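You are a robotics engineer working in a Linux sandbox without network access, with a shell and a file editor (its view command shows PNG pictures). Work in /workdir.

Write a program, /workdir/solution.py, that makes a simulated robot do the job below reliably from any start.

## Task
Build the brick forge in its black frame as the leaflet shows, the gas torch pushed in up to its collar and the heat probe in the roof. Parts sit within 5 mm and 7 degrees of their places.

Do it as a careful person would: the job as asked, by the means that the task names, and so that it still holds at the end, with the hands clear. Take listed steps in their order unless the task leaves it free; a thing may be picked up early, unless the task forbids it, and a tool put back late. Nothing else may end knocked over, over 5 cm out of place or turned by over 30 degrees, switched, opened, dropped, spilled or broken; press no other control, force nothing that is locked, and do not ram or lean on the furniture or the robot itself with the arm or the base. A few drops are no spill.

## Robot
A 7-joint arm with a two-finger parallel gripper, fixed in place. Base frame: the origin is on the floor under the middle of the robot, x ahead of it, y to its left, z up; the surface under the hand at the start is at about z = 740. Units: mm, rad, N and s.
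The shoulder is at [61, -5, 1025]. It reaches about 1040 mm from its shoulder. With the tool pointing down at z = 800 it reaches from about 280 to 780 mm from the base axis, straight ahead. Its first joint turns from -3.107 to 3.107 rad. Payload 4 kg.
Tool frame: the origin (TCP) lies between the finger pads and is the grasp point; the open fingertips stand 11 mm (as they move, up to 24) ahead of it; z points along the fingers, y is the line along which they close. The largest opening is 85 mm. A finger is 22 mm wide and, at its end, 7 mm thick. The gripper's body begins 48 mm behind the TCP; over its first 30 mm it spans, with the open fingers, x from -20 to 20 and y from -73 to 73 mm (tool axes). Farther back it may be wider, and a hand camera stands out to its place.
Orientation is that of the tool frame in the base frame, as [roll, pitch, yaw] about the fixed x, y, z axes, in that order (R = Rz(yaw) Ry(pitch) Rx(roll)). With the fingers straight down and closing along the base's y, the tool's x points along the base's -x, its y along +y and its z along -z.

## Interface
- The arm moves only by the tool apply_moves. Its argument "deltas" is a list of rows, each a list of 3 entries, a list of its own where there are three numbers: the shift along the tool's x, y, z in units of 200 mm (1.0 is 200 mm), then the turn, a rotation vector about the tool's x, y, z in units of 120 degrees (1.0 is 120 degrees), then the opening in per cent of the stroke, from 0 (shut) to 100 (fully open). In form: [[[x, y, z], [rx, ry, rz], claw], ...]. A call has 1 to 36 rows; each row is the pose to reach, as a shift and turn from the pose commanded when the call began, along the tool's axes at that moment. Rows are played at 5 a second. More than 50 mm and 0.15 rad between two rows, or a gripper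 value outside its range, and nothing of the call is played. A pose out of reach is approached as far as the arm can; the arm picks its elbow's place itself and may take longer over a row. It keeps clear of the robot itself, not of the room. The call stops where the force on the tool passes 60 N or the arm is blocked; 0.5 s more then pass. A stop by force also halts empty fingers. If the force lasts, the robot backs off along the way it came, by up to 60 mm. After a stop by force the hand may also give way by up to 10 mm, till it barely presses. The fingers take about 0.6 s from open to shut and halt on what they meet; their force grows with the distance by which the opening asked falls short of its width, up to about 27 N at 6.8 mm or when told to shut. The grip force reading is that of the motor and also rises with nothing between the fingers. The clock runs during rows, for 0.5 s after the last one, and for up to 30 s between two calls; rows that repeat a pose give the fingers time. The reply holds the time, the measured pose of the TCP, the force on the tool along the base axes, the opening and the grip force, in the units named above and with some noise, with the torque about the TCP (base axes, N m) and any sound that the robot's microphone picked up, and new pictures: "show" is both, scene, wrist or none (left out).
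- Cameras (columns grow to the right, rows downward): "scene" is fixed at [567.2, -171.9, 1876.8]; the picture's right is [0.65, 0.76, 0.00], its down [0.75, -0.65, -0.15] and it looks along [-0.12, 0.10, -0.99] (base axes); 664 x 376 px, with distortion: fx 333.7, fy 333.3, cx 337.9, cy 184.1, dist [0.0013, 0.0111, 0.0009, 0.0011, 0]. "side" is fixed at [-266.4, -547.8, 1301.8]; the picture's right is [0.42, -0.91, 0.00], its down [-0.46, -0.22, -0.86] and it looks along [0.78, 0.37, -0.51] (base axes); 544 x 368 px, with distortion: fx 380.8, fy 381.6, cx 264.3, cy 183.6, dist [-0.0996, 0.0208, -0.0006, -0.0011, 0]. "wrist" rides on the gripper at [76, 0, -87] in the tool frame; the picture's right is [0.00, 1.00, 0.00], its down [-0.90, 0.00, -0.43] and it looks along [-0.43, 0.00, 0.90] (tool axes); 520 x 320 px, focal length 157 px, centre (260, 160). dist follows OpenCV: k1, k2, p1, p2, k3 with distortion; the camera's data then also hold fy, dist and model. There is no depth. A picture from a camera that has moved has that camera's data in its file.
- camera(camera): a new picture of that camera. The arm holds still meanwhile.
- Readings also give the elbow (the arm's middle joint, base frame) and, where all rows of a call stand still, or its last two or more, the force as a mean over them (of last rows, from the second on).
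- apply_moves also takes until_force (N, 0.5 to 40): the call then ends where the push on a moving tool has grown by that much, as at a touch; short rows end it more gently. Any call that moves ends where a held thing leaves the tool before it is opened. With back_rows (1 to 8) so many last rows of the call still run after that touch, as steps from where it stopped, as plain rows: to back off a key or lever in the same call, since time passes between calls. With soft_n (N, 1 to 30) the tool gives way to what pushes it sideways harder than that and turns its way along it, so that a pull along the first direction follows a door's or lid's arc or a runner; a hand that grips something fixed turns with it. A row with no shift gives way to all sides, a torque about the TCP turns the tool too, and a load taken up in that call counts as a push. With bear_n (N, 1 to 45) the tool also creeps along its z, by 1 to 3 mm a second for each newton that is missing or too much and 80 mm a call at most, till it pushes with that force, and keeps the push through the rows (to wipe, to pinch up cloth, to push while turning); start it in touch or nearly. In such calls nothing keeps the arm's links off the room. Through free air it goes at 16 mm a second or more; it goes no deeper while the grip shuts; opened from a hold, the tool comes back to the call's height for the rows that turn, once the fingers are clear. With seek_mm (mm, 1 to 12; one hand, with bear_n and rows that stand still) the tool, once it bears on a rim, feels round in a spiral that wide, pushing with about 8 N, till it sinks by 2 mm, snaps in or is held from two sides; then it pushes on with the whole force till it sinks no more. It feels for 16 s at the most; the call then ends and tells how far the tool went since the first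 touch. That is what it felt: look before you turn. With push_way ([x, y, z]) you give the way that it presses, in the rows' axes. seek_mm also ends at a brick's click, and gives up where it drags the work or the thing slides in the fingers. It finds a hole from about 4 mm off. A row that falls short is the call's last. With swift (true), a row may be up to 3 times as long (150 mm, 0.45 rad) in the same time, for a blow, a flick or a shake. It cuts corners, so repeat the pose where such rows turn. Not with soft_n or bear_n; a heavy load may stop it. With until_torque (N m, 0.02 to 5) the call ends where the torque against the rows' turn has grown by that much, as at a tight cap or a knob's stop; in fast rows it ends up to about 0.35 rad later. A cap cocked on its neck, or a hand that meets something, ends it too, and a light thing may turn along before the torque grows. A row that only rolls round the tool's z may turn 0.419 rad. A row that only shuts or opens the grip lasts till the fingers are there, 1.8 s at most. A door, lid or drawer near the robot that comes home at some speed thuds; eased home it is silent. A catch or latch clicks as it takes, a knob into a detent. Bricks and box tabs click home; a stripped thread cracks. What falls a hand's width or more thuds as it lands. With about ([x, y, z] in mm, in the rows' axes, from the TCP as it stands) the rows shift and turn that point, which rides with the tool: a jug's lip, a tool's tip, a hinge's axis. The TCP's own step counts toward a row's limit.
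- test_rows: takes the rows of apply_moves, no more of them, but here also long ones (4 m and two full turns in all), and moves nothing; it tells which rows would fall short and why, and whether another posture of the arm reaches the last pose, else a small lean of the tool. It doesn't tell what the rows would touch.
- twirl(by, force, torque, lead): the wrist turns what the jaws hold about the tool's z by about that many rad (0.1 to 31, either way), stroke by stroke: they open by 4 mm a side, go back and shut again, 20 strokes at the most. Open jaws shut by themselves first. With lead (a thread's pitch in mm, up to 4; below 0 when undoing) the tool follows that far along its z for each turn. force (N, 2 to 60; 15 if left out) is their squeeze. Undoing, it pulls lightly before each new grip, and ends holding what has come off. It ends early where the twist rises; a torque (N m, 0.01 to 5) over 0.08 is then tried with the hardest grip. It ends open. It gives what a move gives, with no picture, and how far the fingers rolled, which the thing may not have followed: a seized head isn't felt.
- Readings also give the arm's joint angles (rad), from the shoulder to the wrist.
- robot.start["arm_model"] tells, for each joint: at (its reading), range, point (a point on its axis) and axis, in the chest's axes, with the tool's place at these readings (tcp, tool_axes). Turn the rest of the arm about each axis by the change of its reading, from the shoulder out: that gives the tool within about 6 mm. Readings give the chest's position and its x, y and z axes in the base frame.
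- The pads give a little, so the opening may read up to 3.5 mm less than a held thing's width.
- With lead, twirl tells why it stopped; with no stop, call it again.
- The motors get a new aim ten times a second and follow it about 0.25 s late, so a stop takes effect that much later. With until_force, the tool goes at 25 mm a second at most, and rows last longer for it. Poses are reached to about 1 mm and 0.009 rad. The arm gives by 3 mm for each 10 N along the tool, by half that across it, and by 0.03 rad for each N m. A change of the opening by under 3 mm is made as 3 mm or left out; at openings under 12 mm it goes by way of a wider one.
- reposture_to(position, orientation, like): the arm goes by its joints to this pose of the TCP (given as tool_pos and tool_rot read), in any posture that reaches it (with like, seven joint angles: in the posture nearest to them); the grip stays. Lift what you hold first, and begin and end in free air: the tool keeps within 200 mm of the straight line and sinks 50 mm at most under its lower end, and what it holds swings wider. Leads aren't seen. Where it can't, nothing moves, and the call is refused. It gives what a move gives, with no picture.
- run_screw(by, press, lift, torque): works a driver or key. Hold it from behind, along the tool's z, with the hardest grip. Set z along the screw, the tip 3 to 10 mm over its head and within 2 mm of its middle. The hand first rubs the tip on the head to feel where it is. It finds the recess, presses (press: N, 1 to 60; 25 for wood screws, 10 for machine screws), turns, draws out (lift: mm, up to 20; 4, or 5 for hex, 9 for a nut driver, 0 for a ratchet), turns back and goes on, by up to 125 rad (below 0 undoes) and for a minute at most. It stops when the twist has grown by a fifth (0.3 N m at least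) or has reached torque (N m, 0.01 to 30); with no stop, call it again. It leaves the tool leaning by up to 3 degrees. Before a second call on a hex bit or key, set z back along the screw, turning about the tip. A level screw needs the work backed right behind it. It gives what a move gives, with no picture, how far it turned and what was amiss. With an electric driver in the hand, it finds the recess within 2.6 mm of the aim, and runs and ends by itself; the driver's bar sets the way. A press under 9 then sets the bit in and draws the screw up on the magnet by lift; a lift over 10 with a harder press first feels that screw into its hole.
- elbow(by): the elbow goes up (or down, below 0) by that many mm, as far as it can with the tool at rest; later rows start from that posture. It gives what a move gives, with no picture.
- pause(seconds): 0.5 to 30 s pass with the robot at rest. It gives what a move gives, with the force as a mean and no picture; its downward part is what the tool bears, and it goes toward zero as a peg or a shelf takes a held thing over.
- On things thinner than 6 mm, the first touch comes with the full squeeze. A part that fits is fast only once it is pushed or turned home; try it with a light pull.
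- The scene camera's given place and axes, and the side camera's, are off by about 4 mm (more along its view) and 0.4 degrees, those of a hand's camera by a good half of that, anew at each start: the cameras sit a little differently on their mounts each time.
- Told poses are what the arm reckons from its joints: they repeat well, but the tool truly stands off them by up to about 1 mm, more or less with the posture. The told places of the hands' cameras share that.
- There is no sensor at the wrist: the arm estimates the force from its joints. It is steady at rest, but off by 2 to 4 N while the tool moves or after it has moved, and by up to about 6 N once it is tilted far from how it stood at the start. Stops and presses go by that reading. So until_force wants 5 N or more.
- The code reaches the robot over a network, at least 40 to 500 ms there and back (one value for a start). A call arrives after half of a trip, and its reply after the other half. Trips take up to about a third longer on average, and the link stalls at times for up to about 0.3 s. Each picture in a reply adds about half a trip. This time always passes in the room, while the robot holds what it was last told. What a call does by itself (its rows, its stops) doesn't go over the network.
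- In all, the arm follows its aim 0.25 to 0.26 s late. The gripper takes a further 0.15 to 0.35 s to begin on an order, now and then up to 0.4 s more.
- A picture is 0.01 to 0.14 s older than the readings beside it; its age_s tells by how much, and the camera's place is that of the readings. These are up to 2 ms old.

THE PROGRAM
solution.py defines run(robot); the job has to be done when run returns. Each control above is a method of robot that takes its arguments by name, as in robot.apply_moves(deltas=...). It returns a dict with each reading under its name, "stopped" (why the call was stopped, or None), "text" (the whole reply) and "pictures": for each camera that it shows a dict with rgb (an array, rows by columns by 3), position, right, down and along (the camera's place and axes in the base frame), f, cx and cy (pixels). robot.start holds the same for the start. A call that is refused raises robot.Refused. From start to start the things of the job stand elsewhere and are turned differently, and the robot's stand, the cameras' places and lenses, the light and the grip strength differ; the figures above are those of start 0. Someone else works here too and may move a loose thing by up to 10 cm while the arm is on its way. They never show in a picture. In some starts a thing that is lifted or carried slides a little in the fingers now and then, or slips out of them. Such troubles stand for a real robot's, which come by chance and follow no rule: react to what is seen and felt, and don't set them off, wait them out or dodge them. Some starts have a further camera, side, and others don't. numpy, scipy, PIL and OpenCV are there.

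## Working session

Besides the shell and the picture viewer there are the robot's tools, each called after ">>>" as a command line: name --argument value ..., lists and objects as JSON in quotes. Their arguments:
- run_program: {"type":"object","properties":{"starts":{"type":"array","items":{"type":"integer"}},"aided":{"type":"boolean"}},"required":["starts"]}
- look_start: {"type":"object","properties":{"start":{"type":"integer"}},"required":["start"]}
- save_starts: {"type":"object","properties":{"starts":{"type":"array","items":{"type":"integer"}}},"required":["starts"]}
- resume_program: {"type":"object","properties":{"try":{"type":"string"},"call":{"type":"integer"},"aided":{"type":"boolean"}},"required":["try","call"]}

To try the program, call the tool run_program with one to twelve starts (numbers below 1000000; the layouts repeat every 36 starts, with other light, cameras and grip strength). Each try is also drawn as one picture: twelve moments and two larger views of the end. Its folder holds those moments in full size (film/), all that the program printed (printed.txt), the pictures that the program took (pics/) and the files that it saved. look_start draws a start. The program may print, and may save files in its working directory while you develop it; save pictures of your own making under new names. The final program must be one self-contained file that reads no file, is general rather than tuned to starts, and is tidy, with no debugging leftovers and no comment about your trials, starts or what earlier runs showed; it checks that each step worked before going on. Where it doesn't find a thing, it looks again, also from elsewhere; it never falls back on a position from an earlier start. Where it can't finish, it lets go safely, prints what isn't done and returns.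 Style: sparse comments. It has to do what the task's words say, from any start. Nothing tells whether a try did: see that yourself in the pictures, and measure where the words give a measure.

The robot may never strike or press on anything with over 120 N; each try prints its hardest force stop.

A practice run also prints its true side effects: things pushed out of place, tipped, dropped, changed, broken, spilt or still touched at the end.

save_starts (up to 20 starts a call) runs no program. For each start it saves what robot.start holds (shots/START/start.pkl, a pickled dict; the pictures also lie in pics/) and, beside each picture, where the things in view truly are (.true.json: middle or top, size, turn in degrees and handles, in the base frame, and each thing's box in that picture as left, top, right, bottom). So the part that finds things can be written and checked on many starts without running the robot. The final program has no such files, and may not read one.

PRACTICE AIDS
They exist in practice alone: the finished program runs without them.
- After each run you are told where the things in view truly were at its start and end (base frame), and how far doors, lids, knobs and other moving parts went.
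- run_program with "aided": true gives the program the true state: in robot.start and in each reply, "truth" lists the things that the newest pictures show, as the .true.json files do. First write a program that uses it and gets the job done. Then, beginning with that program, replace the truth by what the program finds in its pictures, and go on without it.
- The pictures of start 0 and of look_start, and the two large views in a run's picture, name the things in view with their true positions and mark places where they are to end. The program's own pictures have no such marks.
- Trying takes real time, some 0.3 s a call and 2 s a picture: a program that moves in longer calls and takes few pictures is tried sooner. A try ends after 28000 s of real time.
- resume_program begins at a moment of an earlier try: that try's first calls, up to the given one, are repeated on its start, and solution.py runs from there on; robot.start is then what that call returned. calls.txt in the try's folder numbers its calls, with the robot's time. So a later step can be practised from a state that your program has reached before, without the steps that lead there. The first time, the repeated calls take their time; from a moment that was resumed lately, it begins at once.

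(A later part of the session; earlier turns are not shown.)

View /workdir/runs/046_start7218/film.png

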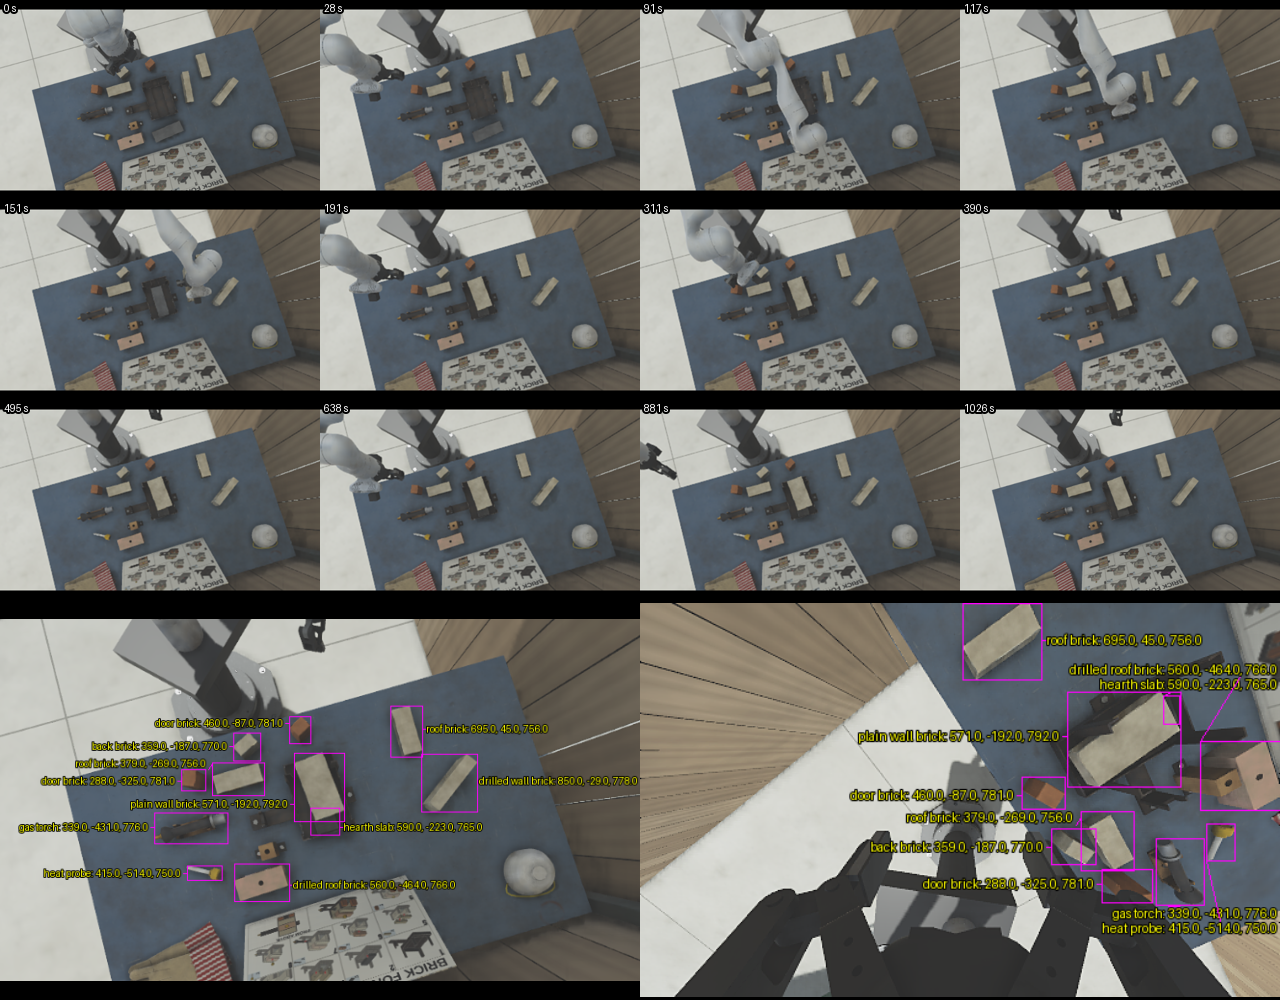

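View /workdir/runs/046_start7221/film.png

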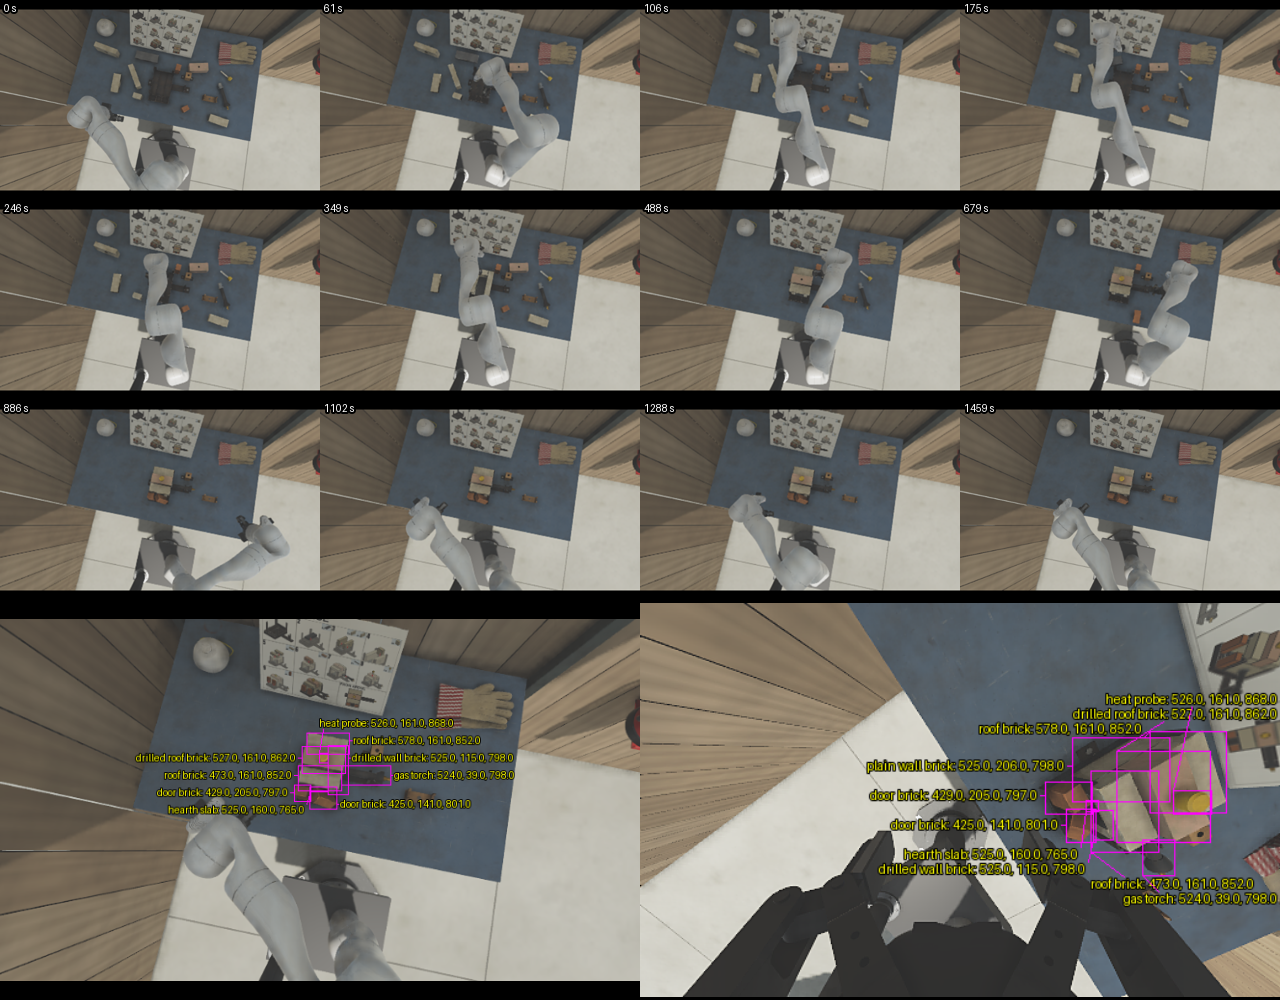

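```bash
cd /workdir; cp -r src /tmp/src_046; cat src/e_detect.py
```

```text
# ---------------------------------------------------------------- finding things

CELL = 3.0
CUBE = np.array(list(itertools.product((-1, 0, 1), repeat=3)))


def grid(T, half):
    x, y = np.meshgrid(*(np.arange(-int(h / CELL), int(h / CELL) + 1) * CELL for h in half), indexing="ij")
    return apply(T, np.dstack([x, y, 0 * x]))


def face_points(half):
    """Points spread over the faces of a box, their normals, and the share of its surface that each stands for."""
    rows = []
    for k, sign in itertools.product(range(3), (-1, 1)):
        counts = [1 if j == k else 3 + int(h / 30) for j, h in enumerate(half)]
        for p in itertools.product(*((2 * np.arange(n) + 1.0) / n - 1 for n in counts)):
            normal = np.eye(3)[k] * sign
            rows.append([*(p + normal) * half, *normal, 1 / half[k] / np.prod(counts)])
    rows = np.array(rows)
    return rows[:, :3], rows[:, 3:6], rows[:, 6] / rows[:, 6].sum()


def find_table(views):
    """The table top's pose, x away from the robot, and its half sizes."""
    P = grid(flat(300, 0, 0), (900, 1200))[::2, ::2]
    votes = sum(ok * (v - 0.3) for v, ok in (view.sample(view.like("table"), P) for view in views))
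    mask = cv2.morphologyEx(np.uint8(votes > 0.2), cv2.MORPH_OPEN, np.ones((3, 3)))
    count, labels, stats, _ = cv2.connectedComponentsWithStats(mask)
    if count < 2:
        raise Trouble("no table in sight")
    area = stats[1:, cv2.CC_STAT_AREA]
    top = P[np.isin(labels, 1 + np.nonzero(area > 0.1 * area.max())[0])]
    centre, size, angle = cv2.minAreaRect(np.float32(top[:, :2]))
    yaw = np.radians(angle) + (size[0] > size[1]) * np.pi / 2
    return flat(*centre, yaw + np.pi * (np.dot(heading(yaw)[:2], centre) < 0)), np.sort(size) / 2


class Finder:
    """Finds things on a patch of the table in several views, leaving out what known things explain."""

    def __init__(self, views, T, half, known):
        self.views, self.T, self.half, self.P = views, T, half, grid(T, half)
        self.known, self.masks, self.pixels = [], [v.open for v in views], {}
        self.taken = np.pad(np.zeros(np.array(self.P.shape[:2]) - 8, bool), 4, constant_values=True)
        for thing in known:
            self.add(thing)

    def add(self, thing):
        self.known.append(thing)
        for k, view in enumerate(self.views):
            rest = view.uncovered(thing.boxes.grown(1.5), self.masks[k])
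            if thing.shape.colour:
                unlike = cv2.dilate(view.like(thing.shape.colour), np.ones((2, 2))) < 0.15
                rest |= self.masks[k] & unlike
            self.masks[k] = rest
        near = np.linalg.norm(self.P[..., :2] - thing.at[:2], axis=2) < 260
        self.taken[near] |= thing.boxes.distance(self.P[near] + 3 * EZ) == 0
        return thing

    def layer(self, k, image, z):
        if (k, z) not in self.pixels:
            uv, within = self.views[k].project(self.P + z * EZ)
            self.pixels[k, z] = np.float32(np.where(within[..., None], uv, -9))
        uv = self.pixels[k, z]
        return cv2.remap(image, uv, None, cv2.INTER_LINEAR), cv2.remap(self.masks[k], uv, None, cv2.INTER_NEAREST) > 0

    def columns(self, colour, top, levels=(), lit=True):
        """From 0 to 1, where the views agree on the colour at the top height and at all lower levels."""
        total = weight = 0
        for k, view in enumerate(self.views):
            value, counts = self.layer(k, view.like(colour, lit), top)
            for z in levels:
                lower, ok = self.layer(k, np.maximum(view.like(colour), 0.6 - view.like("table")), z)
                value = np.where(ok, np.minimum(value, lower), value)
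            w = counts * (1.6 - value)
            total, weight = total + w * value, weight + w
        return np.float32(total / (weight + 0.1))

    def match(self, image, boxes, turns=(0, np.pi), count=1, rim=0.8):
        """The best places for the boxes' footprint on the image, as (score, pose)."""
        reach = np.linalg.norm(boxes.corners()[..., :2], axis=2).max() + 9
        K = grid(np.eye(4), (reach, reach))
        d = boxes.grown(-1.5).distance(K + 2 * EZ).reshape(K.shape[:2])
        inside, ring = np.clip(1 - d / 3, 0, 1), (d > 3) & (d < 10)
        kernel = np.float32(inside / inside.sum() - rim * ring / ring.sum())
        best, angle = np.full(image.shape, -1, np.float32), np.zeros(image.shape)
        for yaw in np.arange(*turns, min(0.13, 5.5 / reach)):
            M = cv2.getRotationMatrix2D((len(K) // 2,) * 2, np.degrees(yaw), 1)
            score = cv2.filter2D(image, -1, cv2.warpAffine(kernel, M, kernel.shape), borderType=cv2.BORDER_CONSTANT)
            angle[score > best] = yaw
            best = np.maximum(best, score)
        found = []
        for _ in range(count):
            i = np.unravel_index(best.argmax(), best.shape)
            found.append((best[i], pose(self.P[i], self.T[:3, :3] @ rot(EZ * angle[i]))))
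            best[np.linalg.norm(self.P - self.P[i], axis=2) < 0.6 * reach] = -1
        return found

    def settle(self, thing, tie=STANDING, reaches=(3, 2, 1.5)):
        fit([thing], [tie], self.views, self.known, reaches)
        return support(thing, self.views, self.known)

    def fixture(self, shape, footprint, top, levels=(), turns=(0, np.pi), colour=None):
        image = self.columns(colour or shape.colour, top, levels, lit=False) * ~self.taken
        score, T = self.match(image, footprint, turns)[0]
        if score < 0.15:
            return None
        thing = Thing(shape, T)
        self.settle(thing, spread((4, 4, 0.02), (1e-4, 1e-4, 0.05)))
        return self.add(thing)

    def candidates(self, shape, colour, rest, count):
        height = 2 * rest[2, 3]
        image = self.columns(colour, height - 1, (2, height / 2)) * ~self.taken
        found = [(score, Thing(shape, T @ rest)) for score, T in self.match(image, shape.boxes.at(rest), count=count)]
        found = [(score, self.settle(thing), thing) for score, thing in found if score > 0.3]
        return [(score + 0.5 * edges, edges, thing) for score, edges, thing in found]

    def missing(self, shape):
        return PARTS[shape] - sum(t.shape is shape for t in self.known)

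    def bricks(self, shape, attitudes=3, sure=0.0, colour=None):
        """The missing bricks that rest on the table, upright or, with more attitudes, on any face."""
        options, found = [], []
        for rest in shape.rests[:attitudes]:
            if sum(score > 1.0 for score, _, _ in options) < self.missing(shape):
                options += self.candidates(shape, colour or shape.colour, rest, self.missing(shape) + 1)
        for score, edges, thing in sorted(options, key=lambda o: -o[0]):
            if score > 0.78 and edges > sure and self.missing(shape) and self.room_for(thing):
                found.append(self.add(thing))
        return found

    def anywhere(self, shape):
        if not shape.is_round:
            return self.tumbled(shape) or self.bricks(shape)
        return self.turned_part(shape)

    def evidence(self, colour):
        """For each view and pixel: how well a side fits there, how well a top does, and how far known things are."""
        solid, images = Boxes.join(t.boxes for t in self.known), []
        for view, mask in zip(self.views, self.masks):
            like, lit = view.like(colour), view.like(colour, True)
            side, top = np.where(mask, [1.6 * like, 0.7 * lit + 1.1 * like], [like, 0.5 * lit + 0.6 * like]) - 1
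            images.append(np.dstack([side, top, view.depths(solid)]))
        return images

    def weigh(self, images, P):
        """For each view the evidence for a side and a top at the points, and the way to the camera."""
        for view, image in zip(self.views, images):
            values, ok = view.sample(image, P)
            ray = view.T[:3, 3] - P
            far = np.linalg.norm(ray, axis=-1)
            ok &= far < values[..., 2] + 1
            yield values[..., 0] * ok, values[..., 1] * ok, ray / far[..., None]

    def tumbled(self, shape):
        """A brick in any attitude: random steps fit its faces to its colour, from where the views agree on that."""
        images, rng, half = self.evidence(shape.colour), np.random.default_rng(0), shape.boxes.h[0]
        lattice = self.P[::3, ::3, None] + np.arange(5, 190, 3 * CELL)[:, None] * EZ
        votes = sum(np.maximum(side, top) for side, top, _ in self.weigh(images, lattice))
        agreed, centres = ndimage.gaussian_filter(votes, 1.2), []
        for _ in range(3):
            peak = lattice.reshape(-1, 3)[agreed.argmax()]
            agreed[np.linalg.norm(lattice - peak, axis=-1) < 60] = -np.inf
            centres += [peak] * 16
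        Q, N, area = face_points(half)
        c, R = np.array(centres), Rotation.from_quat(rng.normal(size=(len(centres), 4))).as_matrix()
        for size in np.geomspace(1, 0.05, 40):
            d = rng.normal(size=(16, len(c), 6)) * size * (np.arange(16) > 0)[:, None, None]
            turns = Rotation.from_rotvec((d[..., 3:] * 0.006 * (half + 25)).reshape(-1, 3)).as_matrix()
            c, R = c + 13 * d[..., :3], R @ turns.reshape(16, -1, 3, 3)
            P, normals = c[..., None, :] + Q @ R.swapaxes(2, 3), N @ R.swapaxes(2, 3)
            up = np.clip((normals[..., 2] - 0.5) / 0.3, 0, 1)
            scores = sum((side + up * (top - side)) * np.maximum((normals * ray).sum(-1), 0)
                         for side, top, ray in self.weigh(images, P))
            scores = (scores - np.maximum(TABLE - P[..., 2], 0)) @ area
            chains = np.argsort(-scores.max(0))[:int(10 + 50 * size)]
            c, R = (x[scores.argmax(0)[chains], chains] for x in (c, R))
        return self.best_of([Thing(shape, pose(*start)) for start in zip(c, R)])

    def best_of(self, things):
        """Fits each of the guesses to the edges, and gives the best if it is good enough."""
        tries = [(self.settle(t, FREE, (4, 3, 2, 1.5, 1.5)) + 0.3 * agreement(t, self.views, self.known), t)
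                 for t in things]
        score, thing = max((t for t in tries if self.room_for(t[1])), key=lambda t: t[0], default=(0, None))
        return [self.add(thing)] if score > 0.92 else []

    def room_for(self, thing):
        """Whether the thing can lie there: over the table, in nothing else, and not in mid-air."""
        gap = thing.boxes.gap(Boxes.join(t.boxes for t in self.known))
        over = (np.abs(apply(inv(self.T), thing.at)[:2]) < self.half).all()
        return over and gap > -5 and (gap < 5 or thing.boxes.corners()[..., 2].min() < TABLE + 60)

    def marks(self, shape, centres, ways):
        """How well the colours along a turned shape match the views, for each of its centres and ways."""
        total = 0
        for colour, xs, side, weight in shape.marks:
            P = centres[:, None] + ways[:, None] * np.array(xs)[:, None]
            if side:
                beside = side * unit(np.cross(EZ, ways))[:, None]
                P = np.concatenate([P + beside, P - beside], 1)
            seen = [v.sample(v.like(colour), P, mask) for v, mask in zip(self.views, self.masks)]
            value, count = sum((v * ok).sum(1) for v, ok in seen), sum(ok.sum(1) for _, ok in seen)
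            total = total + weight * (value + 0.2 * len(xs)) / (count + 0.5 * len(xs))
        return total

    def turned_part(self, shape):
        """The torch or the probe, in any attitude: first its bright end, then the way it points."""
        colour, xs = shape.marks[0][:2]
        disc = Boxes([0, 0, 0], [11, 11, 9])
        inner = cv2.erode(np.ones(self.taken.shape, np.uint8), np.ones((21, 21)), borderValue=0)
        ends = [(score, T[:3, 3] + z * EZ) for z in (13, 20, 28, 36, 45, 56, 70, 85, 108, 140, 162)
                for score, T in self.match(self.columns(colour, z, lit=False) * inner, disc, (0, 0.1), 4, 1.6)]
        ways = np.array([heading(a) * np.cos(b) + EZ * np.sin(b) for a in np.arange(0, 6.28, 0.07)
                         for b in (*np.arange(-0.6, 0.61, 0.1), -1.0, -1.5)])
        x, r = shape.profile.T
        tries = []
        for _, p in sorted(ends, key=lambda e: -e[0])[:16]:
            centres = p - ways * np.mean(xs)
            above = (centres[:, 2:] + ways[:, 2:] * x - np.sqrt(1 - ways[:, 2:] ** 2) * r).min(1) > TABLE - 7
            if above.any():
                scores = self.marks(shape, centres[above], ways[above])
                way = ways[above][scores.argmax()]
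                T = facing(p - way * np.mean(xs), np.cross(way, np.cross(EZ, way)), way)
                tries.append((scores.max(), Thing(shape, T)))
        tries = [(score + edges, thing) for score, guess in sorted(tries, key=lambda t: -t[0])[:3] if score > 0.45
                 for edges, thing in self.attitudes(guess) if edges > 0.45]
        score, thing = max(tries, key=lambda t: t[0], default=(0, None))
        return [self.add(thing)] if score > 1.15 else []

    def attitudes(self, thing):
        """The turned thing fitted freely, and as it rests on the table, which is likelier where nothing props it."""
        yield self.settle(thing, spread(5.0, 0.1)), thing
        twin = Thing(thing.shape, flat(*thing.at[:2], azimuth(thing.T[:3, 0])) @ thing.shape.rests[0])
        edges = self.settle(twin, spread((5, 5, 0.02), (1e-4, 1e-4, 0.1)), (4, 3, 2, 1.5))
        yield edges + 0.1 * (twin.boxes.gap(Boxes.join(t.boxes for t in self.known)) > 2), twin

    def cradle(self, torch):
        """The torch's stand; a torch that lies level and high beside the frame hides it."""
        if torch and abs(torch.at[2] - TABLE - CRADLED) < 7 and abs(torch.T[2, 0]) < 0.1:
            thing = Thing(CRADLE, flat(*apply(torch.T, 2 * EX)[:2], azimuth(torch.T[:3, 0]) + np.pi / 2))
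            if self.room_for(thing):
                return self.add(thing)
        return self.fixture(CRADLE, CRADLE.boxes, 8)

    def leftovers(self):
        """Whatever else lies on the table, as rough boxes."""
        total = weight = 0
        for k, view in enumerate(self.views):
            for z in (2, 13):
                value, ok = self.layer(k, view.like("table"), z)
                total, weight = total + value * ok, weight + ok
        mask = np.uint8((total < 0.12 * weight) & (weight >= 2) & ~self.taken)
        count, labels = cv2.connectedComponents(cv2.morphologyEx(mask, cv2.MORPH_OPEN, np.ones((8, 8))))
        found = []
        for k in range(1, count):
            centre, size, angle = cv2.minAreaRect(np.float32(self.P[labels == k][:, :2]))
            white = self.columns("steel", 13, lit=False)[labels == k].mean() > 0.4
            height = 70 if white else 36
            shape = Shape("clutter", Boxes([0, 0, height / 2], [size[0] / 2 + 2, size[1] / 2 + 2, height / 2]))
            found.append(Thing(shape, flat(*centre, np.radians(angle))))
        return found


def slide(thing, views, scene):
    """A brick's long edges fit wherever it lies along them, so one that fits poorly is tried at other such places."""
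    axis, others = thing.T[:3, thing.shape.boxes.h[0].argmax()], [t for t in scene if t is not thing]
    before = support(thing, views, others)
    if thing.shape.is_round or abs(axis[2]) > 0.1 or not 0 < before < 0.87:
        return
    twins = [Thing(thing.shape, shifted(thing.T, d * axis)) for d in range(-60, 61, 2) if abs(d) > 4]
    twin = max(twins, key=lambda t: np.dot(edge_count(t, views, others), (2, -1)))
    fit([twin], [spread((1, 1, 0.1), (1e-3, 1e-3, 0.01))], views, others, (2, 1.5))
    if support(twin, views, others) > max(before + 0.1, 0.7):
        thing.T, thing.hole = twin.T, np.zeros(2)


def roll(thing, views, scene):
    """The back brick is nearly square, so it is also tried on its other side."""
    if thing.shape is BACK:
        others = [t for t in scene if t is not thing]
        twins = [Thing(BACK, thing.T @ pose(R=rot(EX * angle))) for angle in (0, np.pi / 2)]
        for twin in twins:
            fit([twin], [spread(3.0, 0.02)], views, others, (4, 3, 2, 1.5))
        if support(twins[1], views, others) > support(twins[0], views, others) + 0.02:
            thing.T = twins[1].T


def hole_signs(thing, axis, radius, views, scene):
    """How unlike their surroundings the middles of the two faces across the axis look, times a weight; that weight."""
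    others = Boxes.join(t.boxes for t in scene if t is not thing)
    circle = np.roll([(0, np.cos(a), np.sin(a)) for a in np.arange(12) * np.pi / 6], axis, 1)
    total = np.zeros(2)
    for view in views:
        eye = apply(inv(thing.T), view.T[:3, 3])
        face = np.eye(3)[axis] * np.sign(eye) * thing.shape.boxes.h[0]
        weight = unit(eye - face)[axis] * np.sign(eye[axis]) - 0.1
        P = apply(thing.T, face + np.concatenate([circle * r for r in (0.3 * radius, 0.6 * radius, radius + 9)]))
        tone, ok = view.sample(view.tone, P)
        if weight > 0 and ok.all() and not others.hide(view.T[:3, 3], P).any():
            total += weight * np.array([np.abs(tone[:24] - np.median(tone[24:], 0))[:, :2].sum(1).mean(), 1])
    return total


def note_holes(thing, views, scene):
    """Gathers the signs of a wall's hole, and rolls the square roof brick so that its z axis follows its hole."""
    if thing.shape is WALL:
        thing.hole = thing.hole + hole_signs(thing, 1, 13.5, views, scene)
    elif thing.shape is CROWN:
        x, z = (hole_signs(thing, axis, 6, views, scene) for axis in (0, 2))
        if (x[0] - 0.1 * x[1]) - (z[0] - 0.1 * z[1]) > 0.02:
            thing.T = thing.T @ pose(R=rot(EY * np.pi / 2))


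def shows_through(thing, views, scene):
    """Whether the views show the edges of neighbours that the thing would hide if it were there."""
    others, good, total = [t for t in scene if t is not thing], 0, 0
    for other in (t for t in others if t.shape.colour and np.linalg.norm(t.at - thing.at) < 160):
        screen = Boxes.join(t.boxes for t in others if t is not other).grown(-0.3)
        for view in views:
            P, D, N = view.seen(other, screen)
            hidden = thing.boxes.grown(-4).hide(view.T[:3, 3], P)
            good, total = good + view.on_edges(P[hidden], D[hidden], N[hidden]), total + hidden.sum()
    return good > 0.55 * (total + 15 * len(views))


def stays(thing, views, scene):
    """Whether the views show the thing where it was."""
    twin, others = Thing(thing.shape, thing.T), [t for t in scene if t is not thing]
    fit([twin], [spread(1.0, 0.01)], views, others, (2, 1.5))
    return support(twin, views, others) + 0.3 * agreement(twin, views, others) > 0.88 \
        and not shows_through(twin, views, others)


def agreement(thing, views, scene, credit=0):
    """The share of the thing's inside in sight that has its colours; so many points are taken on credit."""
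    if not thing.shape.is_round:
        marks = [(thing.shape.colour, CUBE * (thing.shape.boxes.h[0] - 4))]
    else:
        marks = [(colour, np.outer(xs, EX)) for colour, xs, side, _ in thing.shape.marks if not side]
    others = Boxes.join(t.boxes for t in scene if t is not thing)
    good = total = credit
    for view, (colour, P) in itertools.product(views, marks):
        P = apply(thing.T, P)
        value, ok = view.sample(np.maximum(view.like(colour), 0.6 - view.like("table")), P)
        ok &= ~others.hide(view.T[:3, 3], P)
        good, total = good + value[ok].sum(), total + ok.sum()
    return good / (total + 0.5)


def track_held(thing, pads, view, scene):
    """Fits a held thing anew; tells whether it could be made out. The pads' x axis points down, z is their normal.

    Sliding down is the likeliest change. Swivelling, sliding sideways and a brick's reaching into something else
    need more of the picture to speak for them."""
    guess, solid = thing.T, Boxes.join(t.boxes for t in scene if t is not thing).grown(-0.3)

    def trial(down, aside=0, angle=0, play=(0.6, 0.4, 0.03), reaches=()):
        thing.T = pads @ pose((down, aside, 0), rot(EZ * angle)) @ inv(pads) @ guess
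        tie = spread((*play[:2], 0.4), (0.005, 0.005, play[2]), pads[:3, :3], pads[:3, 3] - thing.at)
        fit([thing], [tie], [view], scene, reaches)
        misses = view.misses(*view.seen(thing, solid))
        D = inv(pads) @ thing.T @ inv(guess) @ pads
        change = np.array([*D[:2, 3], rotvec(D[:3, :3])[2]]) / (1.5, 1.0, 0.04)
        score = np.interp(misses, (0.8, 2.2), (0.25, -0.375)).sum() - np.log(1 + change ** 2) @ (0.8, 2.5, 2.5)
        score += 0 if thing.shape.is_round else np.clip(thing.boxes.gap(solid) + 1.7, -6, 0)
        gripped = thing.boxes.distance(pads[:3, 3])[0] < (7 if thing.shape.is_round else 14)
        return (score, (misses < 1).sum() / (len(misses) + 3), thing.T) if gripped else (-np.inf, 0, thing.T)

    slides = sorted(range(-3, 20), key=lambda down: -trial(down)[0])[:2]
    tries = [trial(down, reaches=(3, 2, 1.5, 1.5)) for down in {0, *slides}]
    tries += [trial(slides[0], play=(3, 3, 0.1), reaches=(6, 4, 2, 1.5))]
    half = np.abs(thing.shape.boxes.corners() @ guess[:3, :3].T @ pads[:3, 1]).max()
    sideways = max(np.outer(np.arange(6, half + 9, 1.5), (1, -1)).ravel(), key=lambda aside: trial(0, aside)[0])
    tries += [trial(0, sideways, play=(1, 2, 0.03), reaches=(3, 2, 1.5, 1.5))]
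    offsets = ((0, 0), (9, 0), (18, 0), (0, 9), (0, -9), (0, 24), (0, -24))
    for angle, offset in itertools.product((0, 0.15, -0.15, 0.35, -0.35), offsets):
        if max(tries, key=lambda t: t[0])[1] < 0.75:
            tries.append(trial(*offset, angle, (6, 6, 0.2), (12, 8, 5, 3, 2, 1.5)))
    _, share, thing.T = max(tries, key=lambda t: t[0])
    seen = share > 0.5 and share / 2 + agreement(thing, [view], scene, 3) > (0.75 if thing.shape.is_round else 0.9)
    thing.T = thing.T if seen else guess
    return seen


def strange_spots(view, about, world):
    """Where the view shows, near the point, something on the table that no known thing explains."""
    P = grid(flat(*about[:2], 0), (135, 135))
    mask = view.uncovered(Boxes.join(t.boxes for t in world.things).grown(6), view.open)
    value, ok = view.sample(view.like("table"), P, mask)
    ok &= (np.abs(apply(inv(world.table), P)[..., :2]) < world.half - 20).all(2)
    odd = cv2.morphologyEx(np.uint8(ok & (value < 0.1)), cv2.MORPH_OPEN, np.ones((4, 4)))
    count, labels, stats, _ = cv2.connectedComponentsWithStats(odd)
    return [P[labels == k].mean(0) for k in range(1, count) if stats[k, cv2.CC_STAT_AREA] > 50]
```

```bash
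cd /workdir; cat src/g_plan.py
```

```text
# ---------------------------------------------------------------- planning

class Step:
    """A part's place in the frame's axes, and the offsets by which it gets there.

    The first offset is above all else, the second is the last one in free air. A part that goes into the part of
    another step, its base, follows that one's shift."""

    def __init__(self, name, shape, place, entry, R=None, base=None):
        self.name, self.shape, self.T, self.base = name, shape, pose(place, R), base
        self.entry = np.array(entry, float)
        self.inward = EY if shape is TORCH else -EZ
        across, size = EZ if shape is TORCH else EY, 3.0 if shape is PROBE else 1.4
        self.nudges = [size * (a * EX + b * across) for a, b in NUDGES]
        # A part in a hole is guided by it, and the probe adds its own play to that of its brick.
        self.play = SEATED + 6 * shape.is_round * (1 - np.abs(self.inward)) - 0.9 * (shape is CROWN) * EY

    def goals(self, world):
        if self.shape is PROBE:
            turns = [EX * a for a in np.arange(16) * np.pi / 8]
        else:
            turns = [0 * EX] + ([] if self.shape is TORCH else list(np.pi * np.eye(3)))
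        T = world.frame.T @ self.T
        if self.base in world.placed:
            T = shifted(T, (world.placed[self.base].at - apply(world.frame.T, self.base.T[:3, 3])) * [1, 1, 0])
        return [T @ pose(R=rot(w)) for w in turns]

    def nearest(self, world, T):
        return min(self.goals(world), key=lambda goal: apart(goal, T)[1])

    def way(self, world, T):
        return [shifted(T, world.frame.T[:3, :3] @ d) for d in self.entry]

    def error(self, world, thing):
        """How far the thing's corners, or the ends of its axis, lie from their places, in the frame's axes."""
        P = np.outer(self.shape.profile[[0, -1], 0], EX) if self.shape.is_round else self.shape.boxes.corners()[0]
        return (apply(thing.T, P) - apply(self.nearest(world, thing.T), P)) @ world.frame.T[:3, :3]

    def seated(self, world, thing, slack=0.0):
        return (np.abs(self.error(world, thing)) < self.play + slack).all()


def wall_step(name, side):
    """In beside the posts' flanges, back to the plate, out to the posts, down."""
    entry = [(-4, -16, 104), (-4, -16, 36), (-3, -15, 23), (0.8, -15, 23), (0.8, 1.2, 23), (0.5, 1, 0)]
    return Step(name, WALL, (0, 44.5 * side, LEDGE + 38), np.multiply(entry, (1, side, 1)))


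def roof_step(name, end):
    entry = [(-4, 0, 50), (-4, 0, 26), (-4, 0, 6), (1, 0, 5), (1, 0, 0)]
    return Step(name, ROOF, (52 * end, 0, EAVES + 16), np.multiply(entry, (end, 1, 1)))


def door_step(name, side):
    entry = [(-12, 0, 110), (-7, 0, 30), (0.3, 0, 20), (0.3, 0, 0)]
    return Step(name, DOOR, (-97, 40.5 * side, FLOOR + 41), entry)


SEATED = np.array([3.5, 3.5, 2.4])
NUDGES = ((0, 0), (0, -1), (0, 1), (-1, 0), (1, 0), (0, -2), (0, 2))
EAVES = LEDGE + 76
PLAIN, DRILLED = wall_step("plain wall", 1), wall_step("drilled wall", -1)
MIDDLE = Step("drilled roof brick", CROWN, (0, 0, EAVES + 26), [(0, 0, 64), (0, 0, 42), (0, 0, 0)])
STEPS = [
    Step("hearth slab", HEARTH, (0, 0, FLOOR + 11),
         [(-4, 0, 110), (-4, 0, 48), (-4, 0, 22), (0.6, 0, 17), (0.6, 0, 0)]),
    PLAIN, DRILLED,
    Step("back brick", BACK, (60, 0, FLOOR + 51.75), [(-6, 0, 92), (-6, 0, 68), (-5, 0, 6), (0.5, 0, 5), (0.5, 0, 0)]),
    roof_step("back roof brick", 1), roof_step("front roof brick", -1), MIDDLE,
    Step("gas torch", TORCH, (0, -120.5, 58), [(0, -42, 65), (0, -38, 24), (0, -35, 0.5), (0, 0, 0.5)],
         rot(EZ * np.pi / 2), DRILLED),
    Step("heat probe", PROBE, (0, 0, EAVES + 32.5), [(0, 0, 96), (0, 0, 76), (0, 0, 0)], rot(EY * np.pi / 2), MIDDLE),
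    door_step("left door", 1), door_step("right door", -1)]
TILTS = [s * t for t in (0, 0.12, 0.24, 0.37, 0.5, 0.65, 0.8, 0.92) for s in {1, -1 if t else 1}]
OVERHEAD = 96.0
WIDEST, RELEASE = 78.0, 10.0
ROOMY, TIGHT = 2.5, 0.5
NOTHING = Boxes([], [])
# Ways across the table: how high the load goes, and how near the shoulder it is drawn.
DETOURS = ((0, np.inf), (135, np.inf), (180, np.inf), (135, 600), (200, np.inf), (200, 560), (240, 520), (300, 480))


def last_step(shape):
    return max(k for k, step in enumerate(STEPS) if step.shape is shape)


def levelled(T):
    """The same pose of a turned shape, rolled so that its y axis lies level."""
    y = np.cross(EZ, T[:3, 0]) if abs(T[2, 0]) < 0.98 else T[:3, 1]
    return facing(T[:3, 3], np.cross(T[:3, 0], y), T[:3, 0])


def holds(thing):
    """Where the pads may take the thing: point, closing axis, top, how far the tips pass the point, width, cost."""
    if thing.shape is TORCH:
        spots = [(x, 21, abs(x - 26) / 40) for x in (30, 36, 23, 10, -8, -28)] + [(76, 25, 2.5)]
        return [(EX * x, EY, EZ, d, w, c + (13 - d) / 16) for x, w, c in spots for d in (13, 9, 5)]
    if thing.shape is PROBE:
        spots = ((-35.5, 28, 0), (-4, 10, 2.5), (10, 10, 3), (24, 10, 4))
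        return [(EX * x, EY, EZ, d, w, c + (9 - d) / 8) for x, w, c in spots for d in (9, 6, 4)]
    h, axes, found = thing.shape.boxes.h[0], np.eye(3), []
    k = np.abs(thing.T[2, :3]).argmax()
    top = axes[k] * np.sign(thing.T[2, k])
    for j in (j for j in range(3) if j != k and h[j] < 42):
        i = 3 - j - k
        for shift, depth in itertools.product((0, -5, 5, -14, 14, -26, 26, -42, 42), (28, 20, 14, 10)):
            if abs(shift) < max(h[i] - 10, 6) and depth < 2 * h[k]:
                cost = abs(shift) / 18 + (shift / 30) ** 2 + 12 / depth + (depth < 12) + (h[j] > h[i]) * 0.1
                found.append((axes[i] * shift + top * (h[k] - depth / 2), axes[j], top, depth / 2, 2 * h[j], cost))
    return found


def turns_needed(shape, T):
    """How many quarter turns in the hand, each about the line along which the fingers close, set a brick upright."""
    k = np.abs(T[2, :3]).argmax()
    return 0 if shape.is_round or k == 2 else 1 if shape.boxes.h[0][1 - k] < WIDEST / 2 else 2


class Grip:
    """G is the tool in the thing's axes, T the tool at the pick. A leaning pick tips the thing into line with it."""

    def __init__(self, G, T, width, cost, lean):
        self.G, self.T, self.width, self.cost, self.lean = G, T, width, cost, lean
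        self.opening = self.approach = self.lift = None


# A move with no step sets the thing aside, away from some boxes.
Move = collections.namedtuple("Move", "thing grip step away")
Push = collections.namedtuple("Push", "thing down end up")


class World:
    def __init__(self, kin, table, half):
        self.kin, self.table, self.half = kin, table, half
        self.frame, self.fixed, self.loose, self.placed, self.failed = None, [], [], {}, []
        x, y = half + 20
        self.top = Boxes.spans([(-x, x, -y, y, -50, 0)]).at(table)
        self.overhead = Boxes.spans([(-x, x, -y, y, 0, OVERHEAD - 12)]).at(table)
        self.room = Boxes.join([
            Boxes.spans(mirrored([(-x, x, y, y + 50, 0, 900)]) + [(x, x + 50, -y, y, 0, 900)]).at(table),
            Boxes.spans([(-65, 65, -65, 65, 0, 360)]).at(flat(*kin.shoulder[:2], 0))])

    @property
    def forge(self):
        return [self.frame, *self.placed.values()]

    @property
    def things(self):
        return self.forge + self.fixed + self.loose

    @property
    def undone(self):
        return [step for step in STEPS if step not in self.placed]

    def solid(self, *without):
        return Boxes.join([self.room] + [t.boxes for t in self.things if t not in without])

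    def covering(self, step):
        """The later steps whose parts stand in the way of this one's."""
        way = self.placed[step].shape.boxes.along(step.way(self, step.nearest(self, self.placed[step].T)))
        return [s for s in STEPS[STEPS.index(step) + 1:] if s in self.placed and way.gap(self.placed[s].boxes) < -0.8]

    def unplace(self, step):
        for later in self.covering(step):
            if later in self.placed:
                self.unplace(later)
        self.loose.append(self.placed.pop(step))

    def bed(self, thing):
        """Sets a thing that lies nearly at rest exactly on the table or in its stand; tells whether it does."""
        T = levelled(thing.T) if thing.shape.is_round else thing.T
        stands = [t for t in self.fixed if t.shape is CRADLE and np.hypot(*(t.at - thing.at)[:2]) < 15]
        play = 3.5 if thing.boxes.gap(self.solid(thing, *stands)) > 1 else 0.5
        for rest in [pose(CRADLED * EZ)] if stands else thing.shape.rests:
            up = T[:3, :3] @ rest[2, :3]
            if np.linalg.norm(up - EZ) < 0.025 * play and abs(T[2, 3] - TABLE - rest[2, 3]) < play:
                thing.T = shifted(turned(T, np.cross(up, EZ)), (TABLE + rest[2, 3] - T[2, 3]) * EZ)
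                return True
        return False

    def reachable(self, poses):
        return all(self.kin.ease(T) > 0 for T in poses)

    def route(self, A, B, body, solid):
        """Rows from A to B that keep the body clear of everything; None where there are none."""
        need, wide = min(12, body.along([A, B]).gap(solid) - 1.5), Boxes.join([solid, self.overhead])
        for level, far in DETOURS:
            up, down = (self.climb(T, body, level, far) for T in (A, B))
            rows = through(A, up) + self.kin.sweep(up[-1], down[-1]) + through(down[-1], down[::-1] + [B])
            poses = through(A, rows, 20)
            midway = [T for T in poses if all(np.hypot(*(T - E)[:2, 3]) > 30 or apart(T, E)[1] > 0.35 for E in (A, B))]
            if all(self.kin.ease(T) > -0.06 for T in (up[-1], down[-1])) and body.along(midway).gap(wide) > 12 \
                    and body.along(poses).gap(solid) > need:
                return rows
        return None

    def climb(self, T, body, level, far):
        """Poses that lift the body to that level, as straight as the arm can, and then draw it in."""
        levels = np.arange(body.at(T).corners()[..., 2].min() - TABLE + 33, level + 32, 33).clip(max=level)
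        return [self.raised(T, body, h) for h in levels] + [self.raised(T, body, level, far)]

    def raised(self, T, body, level, far=np.inf):
        """The pose with the body lifted to that level; where the wrist cannot follow, the whole arm swings up."""
        out = (T[:3, 3] - self.kin.shoulder) * [1, 1, 0]
        up = max(0, TABLE + level - body.at(T).corners()[..., 2].min())
        lifted = self.kin.within(shifted(T, up * EZ - unit(out) * max(0, np.linalg.norm(out) - far)))
        if self.kin.ease(lifted) > -0.06:
            return lifted
        return turned(T, np.cross(out, EZ) * up / (out @ out), self.kin.shoulder)

    def grips(self, thing):
        """All ways to take the thing from above, the most promising first."""
        is_round = thing.shape.is_round
        if is_round:
            thing.T = levelled(thing.T)
        leans = (0, 0.2, -0.2, 0.4, -0.4, 0.6, -0.6) if is_round else (0, 0.08, 0.15, 0.22, 0.3, 0.38, 0.46, -0.2, -0.4)
        if is_round and abs(thing.T[2, 0]) > 0.7:
            leans = np.arange(-5, 7) * np.pi / 6
        outward, options = heading(azimuth(thing.at - self.kin.shoulder)), []
        for p, axis, top, beyond, width, cost in holds(thing):
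            along, about = np.cross(axis, top), apply(thing.T, p)
            hinge = thing.T[:3, :3] @ along
            hinge = hinge * (1 if is_round or np.cross(hinge, -EZ) @ outward > 0 else -1)
            turns = [turned(np.eye(4), hinge * lean, about) @ thing.T for lean in leans]
            for tilt in TILTS:
                z = along * np.sin(tilt) - top * np.cos(tilt)
                G = facing(p + z * (beyond - fingertip(width)), z, np.cross(axis, z))
                for G in (G, G * [-1, -1, 1, 1]):
                    base = cost + 2.5 * thing.shape.end_on(apply(G, EYE))
                    for lean, turn in zip(leans, turns):
                        T, lean = turn @ G, 0 if is_round else abs(lean)
                        if T[2, 2] < -0.55:
                            options.append(Grip(G, T, width, base + 8 * lean + (lean > 0) + 3 * (1 + T[2, 2]), lean))
        return sorted(options, key=lambda g: g.cost)

    def rise(self, T, way, body):
        """Poses that lead from T along the way till the body is above all loose things."""
        far = max(45, (TABLE + OVERHEAD + 4 - body.at(T).corners()[..., 2].min()) / way[2])
        return [self.kin.within(shifted(T, way * s)) for s in np.linspace(0, far, int(far / 14) + 2)[1:]]

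    def pick(self, thing, grip, solid, margin):
        """Finds the grip its opening and its ways in and out. Gives the cost of their tightness, or None."""
        shut = hand(round(grip.width))
        own = thing.shape.boxes.at(inv(grip.G))
        if shut.at(grip.T).gap(self.top) < 1.5 or shut.grown(-0.6).gap(own) < -0.5 * thing.shape.is_round:
            return None
        if shut.at(grip.T).gap(solid) < margin + 0.5:
            return None
        options = []
        for spare in (26, 18, 12, 8):
            opening = min(85, round(grip.width + spare))
            body = hand(opening)
            if body.at(grip.T).gap(self.top) < 1.5:
                continue
            for way in (-grip.T[:3, 2], EZ):
                path = self.rise(grip.T, way, body)
                swept = Boxes.join([body.along([grip.T, *path]), shut.at(grip.T)])
                gap = min(swept.gap(solid), 1.5 * body.along([grip.T, *path]).gap(thing.boxes))
                if gap > margin and self.reachable(path[-1:]):
                    options.append((5 / (gap + 0.7) - 0.001 * spare, opening, path))
                if gap > 8 or grip.T[2, 2] < -0.999:
                    break
            if options and options[-1][0] < 0.4:
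                break
        if not options:
            return None
        cost, grip.opening, grip.approach = min(options, key=lambda o: o[0])
        walls = Boxes.join(t.boxes for t in self.things if t.shape is WALL)
        stuck = thing.shape is TORCH and walls.distance(apply(thing.T, 88 * EX))[0] < 3
        drawn = [shifted(grip.T, -40 * stuck * thing.T[:3, 0])]
        for way in (EZ, -grip.T[:3, 2]):
            path = self.rise(drawn[0], way, Boxes.join([shut, own]))
            grip.lift = drawn * int(stuck) + path
            if self.reachable(path[-1:]) and shut.along(grip.lift).gap(solid) > margin - 0.5 \
                    and own.along(path).gap(solid) > min(0.5, thing.boxes.gap(solid) - 1):
                return cost
        return None

    def put(self, way, width, solid, margin=1.5):
        """The cost of the hand's taking this way in and its way out again, or None."""
        end = way[-1]
        if end[2, 2] > -0.55 or not self.reachable([end, way[0]]):
            return None
        body = hand(min(85, round(width + RELEASE)))
        swept = Boxes.join([hand(round(width)).along(through(way[0], way, 15)), body.at(end)])
        gap = min(swept.gap(solid), swept.gap(self.top))
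        if gap < margin:
            return None
        for out in (-end[:3, 2], EZ):
            path = self.rise(end, out, body)
            if body.along(path).gap(solid) > margin and self.reachable(path[-1:]):
                return 3 / max(gap, 0.5) + 3 * (1 + end[2, 2]) + 2 * max(0, 0.3 - self.kin.ease(end)), path
        return None

    def seating(self, step, G, width, solid, margin):
        """The best of the step's goals for a thing held by G, as (cost, goal, way out), or None."""
        options = []
        for goal in step.goals(self):
            result = self.put(step.way(self, goal @ G), width, solid, margin)
            if result:
                options.append((result[0], goal, result[1]))
        return min(options, key=lambda o: o[0], default=None)

    def grip_for(self, thing, step, margin=ROOMY, solid=None, near=None):
        """The best grip for the step, or with no step for setting the thing aside; None where there is none."""
        solid = solid or self.solid(thing)
        if step and turns_needed(thing.shape, thing.T):
            return None
        best, least, sequels, stop = None, np.inf, {}, np.inf
        for grip in self.grips(thing):
            if grip.cost > min(least - 0.6, stop):
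                break
            ease, key = self.kin.ease(grip.T), id(grip.G)
            if not step and key not in sequels:
                sequels[key] = self.resting(thing, grip.G, grip.width)
            if step and step.shape.is_round and step.shape.end_on(apply(grip.G, EYE)):
                continue
            if ease <= 0 or not sequels.get(key, True) or grip.cost + sequels.get(key, [0])[0] > least:
                continue
            tightness = self.pick(thing, grip, solid, margin)
            if tightness is None:
                continue
            if key not in sequels:
                sequels[key] = self.seating(step, grip.G, grip.width, solid, 0.6 * margin)
            if sequels[key]:
                failures = sum(np.less(apart(T, grip.T), (12, 0.2)).all() for T in self.failed)
                cost = grip.cost + tightness + 2 * max(0, 0.3 - ease) + sequels[key][0] + 2 * failures
                if near is not None:
                    cost += 0.4 * min(1.0, apart(near, grip.T)[1] * 5)
                if cost < least:
                    best, least = grip, cost
                    stop = min(stop, grip.cost + 1.2 + tightness) if step and not failures else stop
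        return best

    def resting(self, thing, G, width):
        """How a thing held by G is best set on the table, as (cost, pose): upright, else turned a step that way."""
        options, aim = [], max(turns_needed(thing.shape, thing.T) - 1, 0)
        for T in thing.shape.rests:
            tool = T @ G
            if tool[2, 2] < -0.55 and hand(round(width)).at(tool).corners()[..., 2].min() > 1.5:
                options.append((3 * (1 + tool[2, 2]) + 10 * (turns_needed(thing.shape, T) - aim), T))
        return min(options, key=lambda o: o[0], default=None)

    def parking(self, thing, G, width, away):
        """A free place for the held thing, away from those boxes and easy to take from, as (goal, way out)."""
        rest, solid = self.resting(thing, G, width), self.solid(thing)
        if rest is None:
            return None
        P = grid(self.table, self.half)[::3, ::3]
        site = Boxes.spans([(-190, 120, -110, 110, 0, 50), (-60, 60, -270, 0, 0, 50)]).at(self.frame.T)
        crowd = Boxes.join([solid, site, away])
        room = np.array([crowd.distance(row + 15 * EZ) for row in P])
        edge = (self.half - np.abs(apply(inv(self.table), P)[..., :2])).min(2)
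        room = np.minimum(room, edge)
        far = np.linalg.norm((P - self.kin.shoulder)[..., :2], axis=2)
        outline = thing.shape.boxes.at(rest[1]).corners().reshape(-1, 3)
        outline = np.concatenate([outline * f for f in (1, 0.5, 0)])
        options = []
        for i, j in zip(*np.nonzero((room > 45) & (far > 300) & (far < 660))):
            for yaw in np.arange(8) * np.pi / 4 if i % 2 == j % 2 == 0 else ():
                T = flat(*P[i, j, :2], azimuth(P[i, j] - self.kin.shoulder) + yaw)
                u, v = np.round(apply(inv(self.table) @ T, outline)[:, :2] / (3 * CELL) + np.divide(room.shape, 2)).T
                gap = room[np.int32(u.clip(0, len(room) - 1)), np.int32(v.clip(0, room.shape[1] - 1))].min()
                cost = 60 / max(gap, 1) + abs(far[i, j] - 480) / 150 + np.linalg.norm(P[i, j] - thing.at) / 600
                if gap > 22:
                    options.append((cost + 120 / edge[i, j], T @ rest[1]))
        turns = turns_needed(thing.shape, rest[1])
        step = next((s for s in self.undone if s.shape is thing.shape and not turns), None)
        found = []
        for _, goal in sorted(options, key=lambda o: o[0])[:200]:
            result = self.put([shifted(goal @ G, EZ * (OVERHEAD + 4)), goal @ G], width, solid)
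            if result and result[0] < 2.5 + 3 * (1 + (rest[1] @ G)[2, 2]):
                found.append((goal, result[1]))
                twin = Thing(thing.shape, goal)
                grip = self.grip_for(twin, step, solid=solid)
                if grip and (step or self.resting(twin, grip.G, grip.width)[0] < 5):
                    return found[-1]
                if len(found) > 5:
                    break
        return found[0] if found else None

    def hinders(self, step, thing):
        """The loose things that keep the thing from being brought to the step's place."""
        goal = Thing(step.shape, step.goals(self)[0])
        path = step.shape.boxes.along(through(goal.T, step.way(self, goal.T)[::-1], 15))
        near = sorted((t for t in self.loose if t is not thing and t.boxes.distance(goal.at)[0] < 220),
                      key=lambda t: t.boxes.distance(goal.at)[0])
        chamber = Boxes.spans([(-114, 77, -61, 61, 0, 150)]).at(self.frame.T)
        inside = [t for t in near if t.boxes.gap(path) < 4 or t.boxes.gap(chamber) < -1]
        if inside:
            return sorted(inside, key=lambda t: -last_step(t.shape))
        tools = {id(g.G): g for g in self.grips(goal)[:600]}.values()
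        for count in range(len(near) + 1):
            solid = self.solid(thing, *near[:count])
            if any(self.seating(step, g.G, g.width, solid, 0.6 * ROOMY) for g in tools):
                return near[count - 1:count] if count else []
        return []

    def walled_in(self, part):
        """The loose things, but for that part, that the growing forge would put out of the hand's reach."""
        found = []
        for thing in self.loose:
            last = last_step(thing.shape)
            if thing is not part and thing.boxes.distance(self.frame.at)[0] < 200 and last:
                built = [s.shape.boxes.at(self.frame.T @ s.T) for s in STEPS[:last]]
                solid = Boxes.join([self.solid(*self.loose)] + built)
                if not self.grip_for(thing, None, solid=solid):
                    found.append(thing)
        return found

    def next_move(self, step, thing):
        """What to carry next for the step's sake; None where nothing helps."""
        place = step.shape.boxes.at(step.goals(self)[0]).grown(70)
        for other in self.hinders(step, thing):
            move = self.aside(other, place)
            if move:
                return move
        grip = self.grip_for(thing, step)
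        return Move(thing, grip, step, NOTHING) if grip else self.aside(thing, NOTHING)

    def aside(self, thing, away, waiting=()):
        """The move that sets the thing aside, or first a neighbour that is in the hand's way, or else a push."""
        grip = self.grip_for(thing, None)
        if grip is None and len(waiting) < 2:
            bare = self.solid(*self.loose)
            grip = self.grip_for(thing, None, solid=bare) or self.grip_for(thing, None, TIGHT, bare)
            if grip:
                swept = hand(grip.opening).along([grip.T, *grip.approach, *grip.lift])
                swept = Boxes.join([swept, thing.shape.boxes.at(inv(grip.G)).along(grip.lift)])
                for other in sorted(self.loose, key=lambda t: t.boxes.gap(swept)):
                    if other is not thing and other not in waiting and other.boxes.gap(swept) < ROOMY + 1:
                        move = self.aside(other, Boxes.join([away, thing.boxes.grown(60)]), (*waiting, thing))
                        if move:
                            return move
                grip = self.grip_for(thing, None, TIGHT)
        return Move(thing, grip, None, away) if grip else self.push(thing)

    def push(self, thing):
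        """A push with shut fingers that slides the thing to where it can be taken, or a far one nearer; else None."""
        solid, size = self.solid(thing), np.ptp(thing.shape.boxes.corners(), axis=(0, 1))
        length = max((thing.T[:3, :3] * size).T, key=lambda v: np.hypot(*v[:2]))
        ways = [heading(azimuth(length) + turn * np.pi / 4) for turn in (0, 4, 2, 6, 1, 3, 5, 7)]
        out = (thing.at - self.kin.shoulder) * [1, 1, 0]
        inward = [way for way in ways if np.linalg.norm(out) > 760 and way @ unit(out) < -0.6]
        for freeing, options, lengths in ((True, ways, (45, 80, 120)), (False, inward, (120, 80, 45))):
            for way, far in itertools.product(options, lengths):
                twin = Thing(thing.shape, shifted(thing.T, far * way))
                swept = thing.shape.boxes.along(between(thing.T, twin.T, 8))
                if swept.gap(solid) > min(1, thing.boxes.gap(solid) - 1) \
                        and (np.abs(apply(inv(self.table), twin.at)[:2]) < self.half - 50).all() \
                        and (not freeing or self.grip_for(twin, None, 2 * ROOMY, solid)):
                    push = self.stroke(thing, way, far, Boxes.join([solid, self.top]))
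                    if push:
                        return push
        return None

    def stroke(self, thing, way, far, solid):
        """The fingers' way down behind the thing, on with it so far, and up again.

        Fingers that slant far over the thing hook its top edge, and straighten as they draw it along."""
        body, side, corners = hand(0), np.cross(EZ, way), thing.boxes.corners()
        rear = np.r_[thing.at[:2], max(corners[..., 2].min(), TABLE)] + way * ((corners - thing.at) @ way).min()
        slants = itertools.product((0, -0.3, 0.3, 0.7, -0.7, -1, -1.2, -1.45, -1.75),
                                   (0, 0.15, -0.15, 0.35, -0.35, 0.6, -0.6), (0, 0.2, -0.2, 0.5, -0.5, 0.8, -0.8))
        for (ahead, across, off), x in itertools.product(sorted(slants, key=np.linalg.norm), (side, -side, way, -way)):
            z, hook = unit(ahead * way + across * side - EZ), ahead < -0.5
            tip = rear + 45 * off * side + (np.clip(np.ptp(corners[..., 2]) - 2, 14, 31) if hook else 9) * EZ
            poses = (facing(tip - back * way - fingertip(0) * z, z, x) for back in range(12, 90, 3))
            T = next((T for T in itertools.takewhile(lambda T: self.reachable([T]), poses)
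                      if body.at(T).gap(thing.boxes) > 4), None)
            if T is None or body.at(T).gap(solid) < 2 or body.at(shifted(T, 40 * way)).gap(thing.boxes) > -3:
                continue
            end = shifted(turned(T, hook * far / 300 * np.cross(way, EZ), apply(T, fingertip(0) * EZ)), (far + 6) * way)
            back = shifted(end, -6 * way)
            down, up = self.rise(T, EZ, hand(85))[::-1] + [T], [back] + self.rise(back, EZ, body)
            if self.reachable([down[0], end, up[-1]]) and body.along(down).gap(thing.boxes) > 3 \
                    and body.along(down + between(T, end, 10) + up).gap(solid) > 2:
                return Push(thing, down, end, up)
        return None
```

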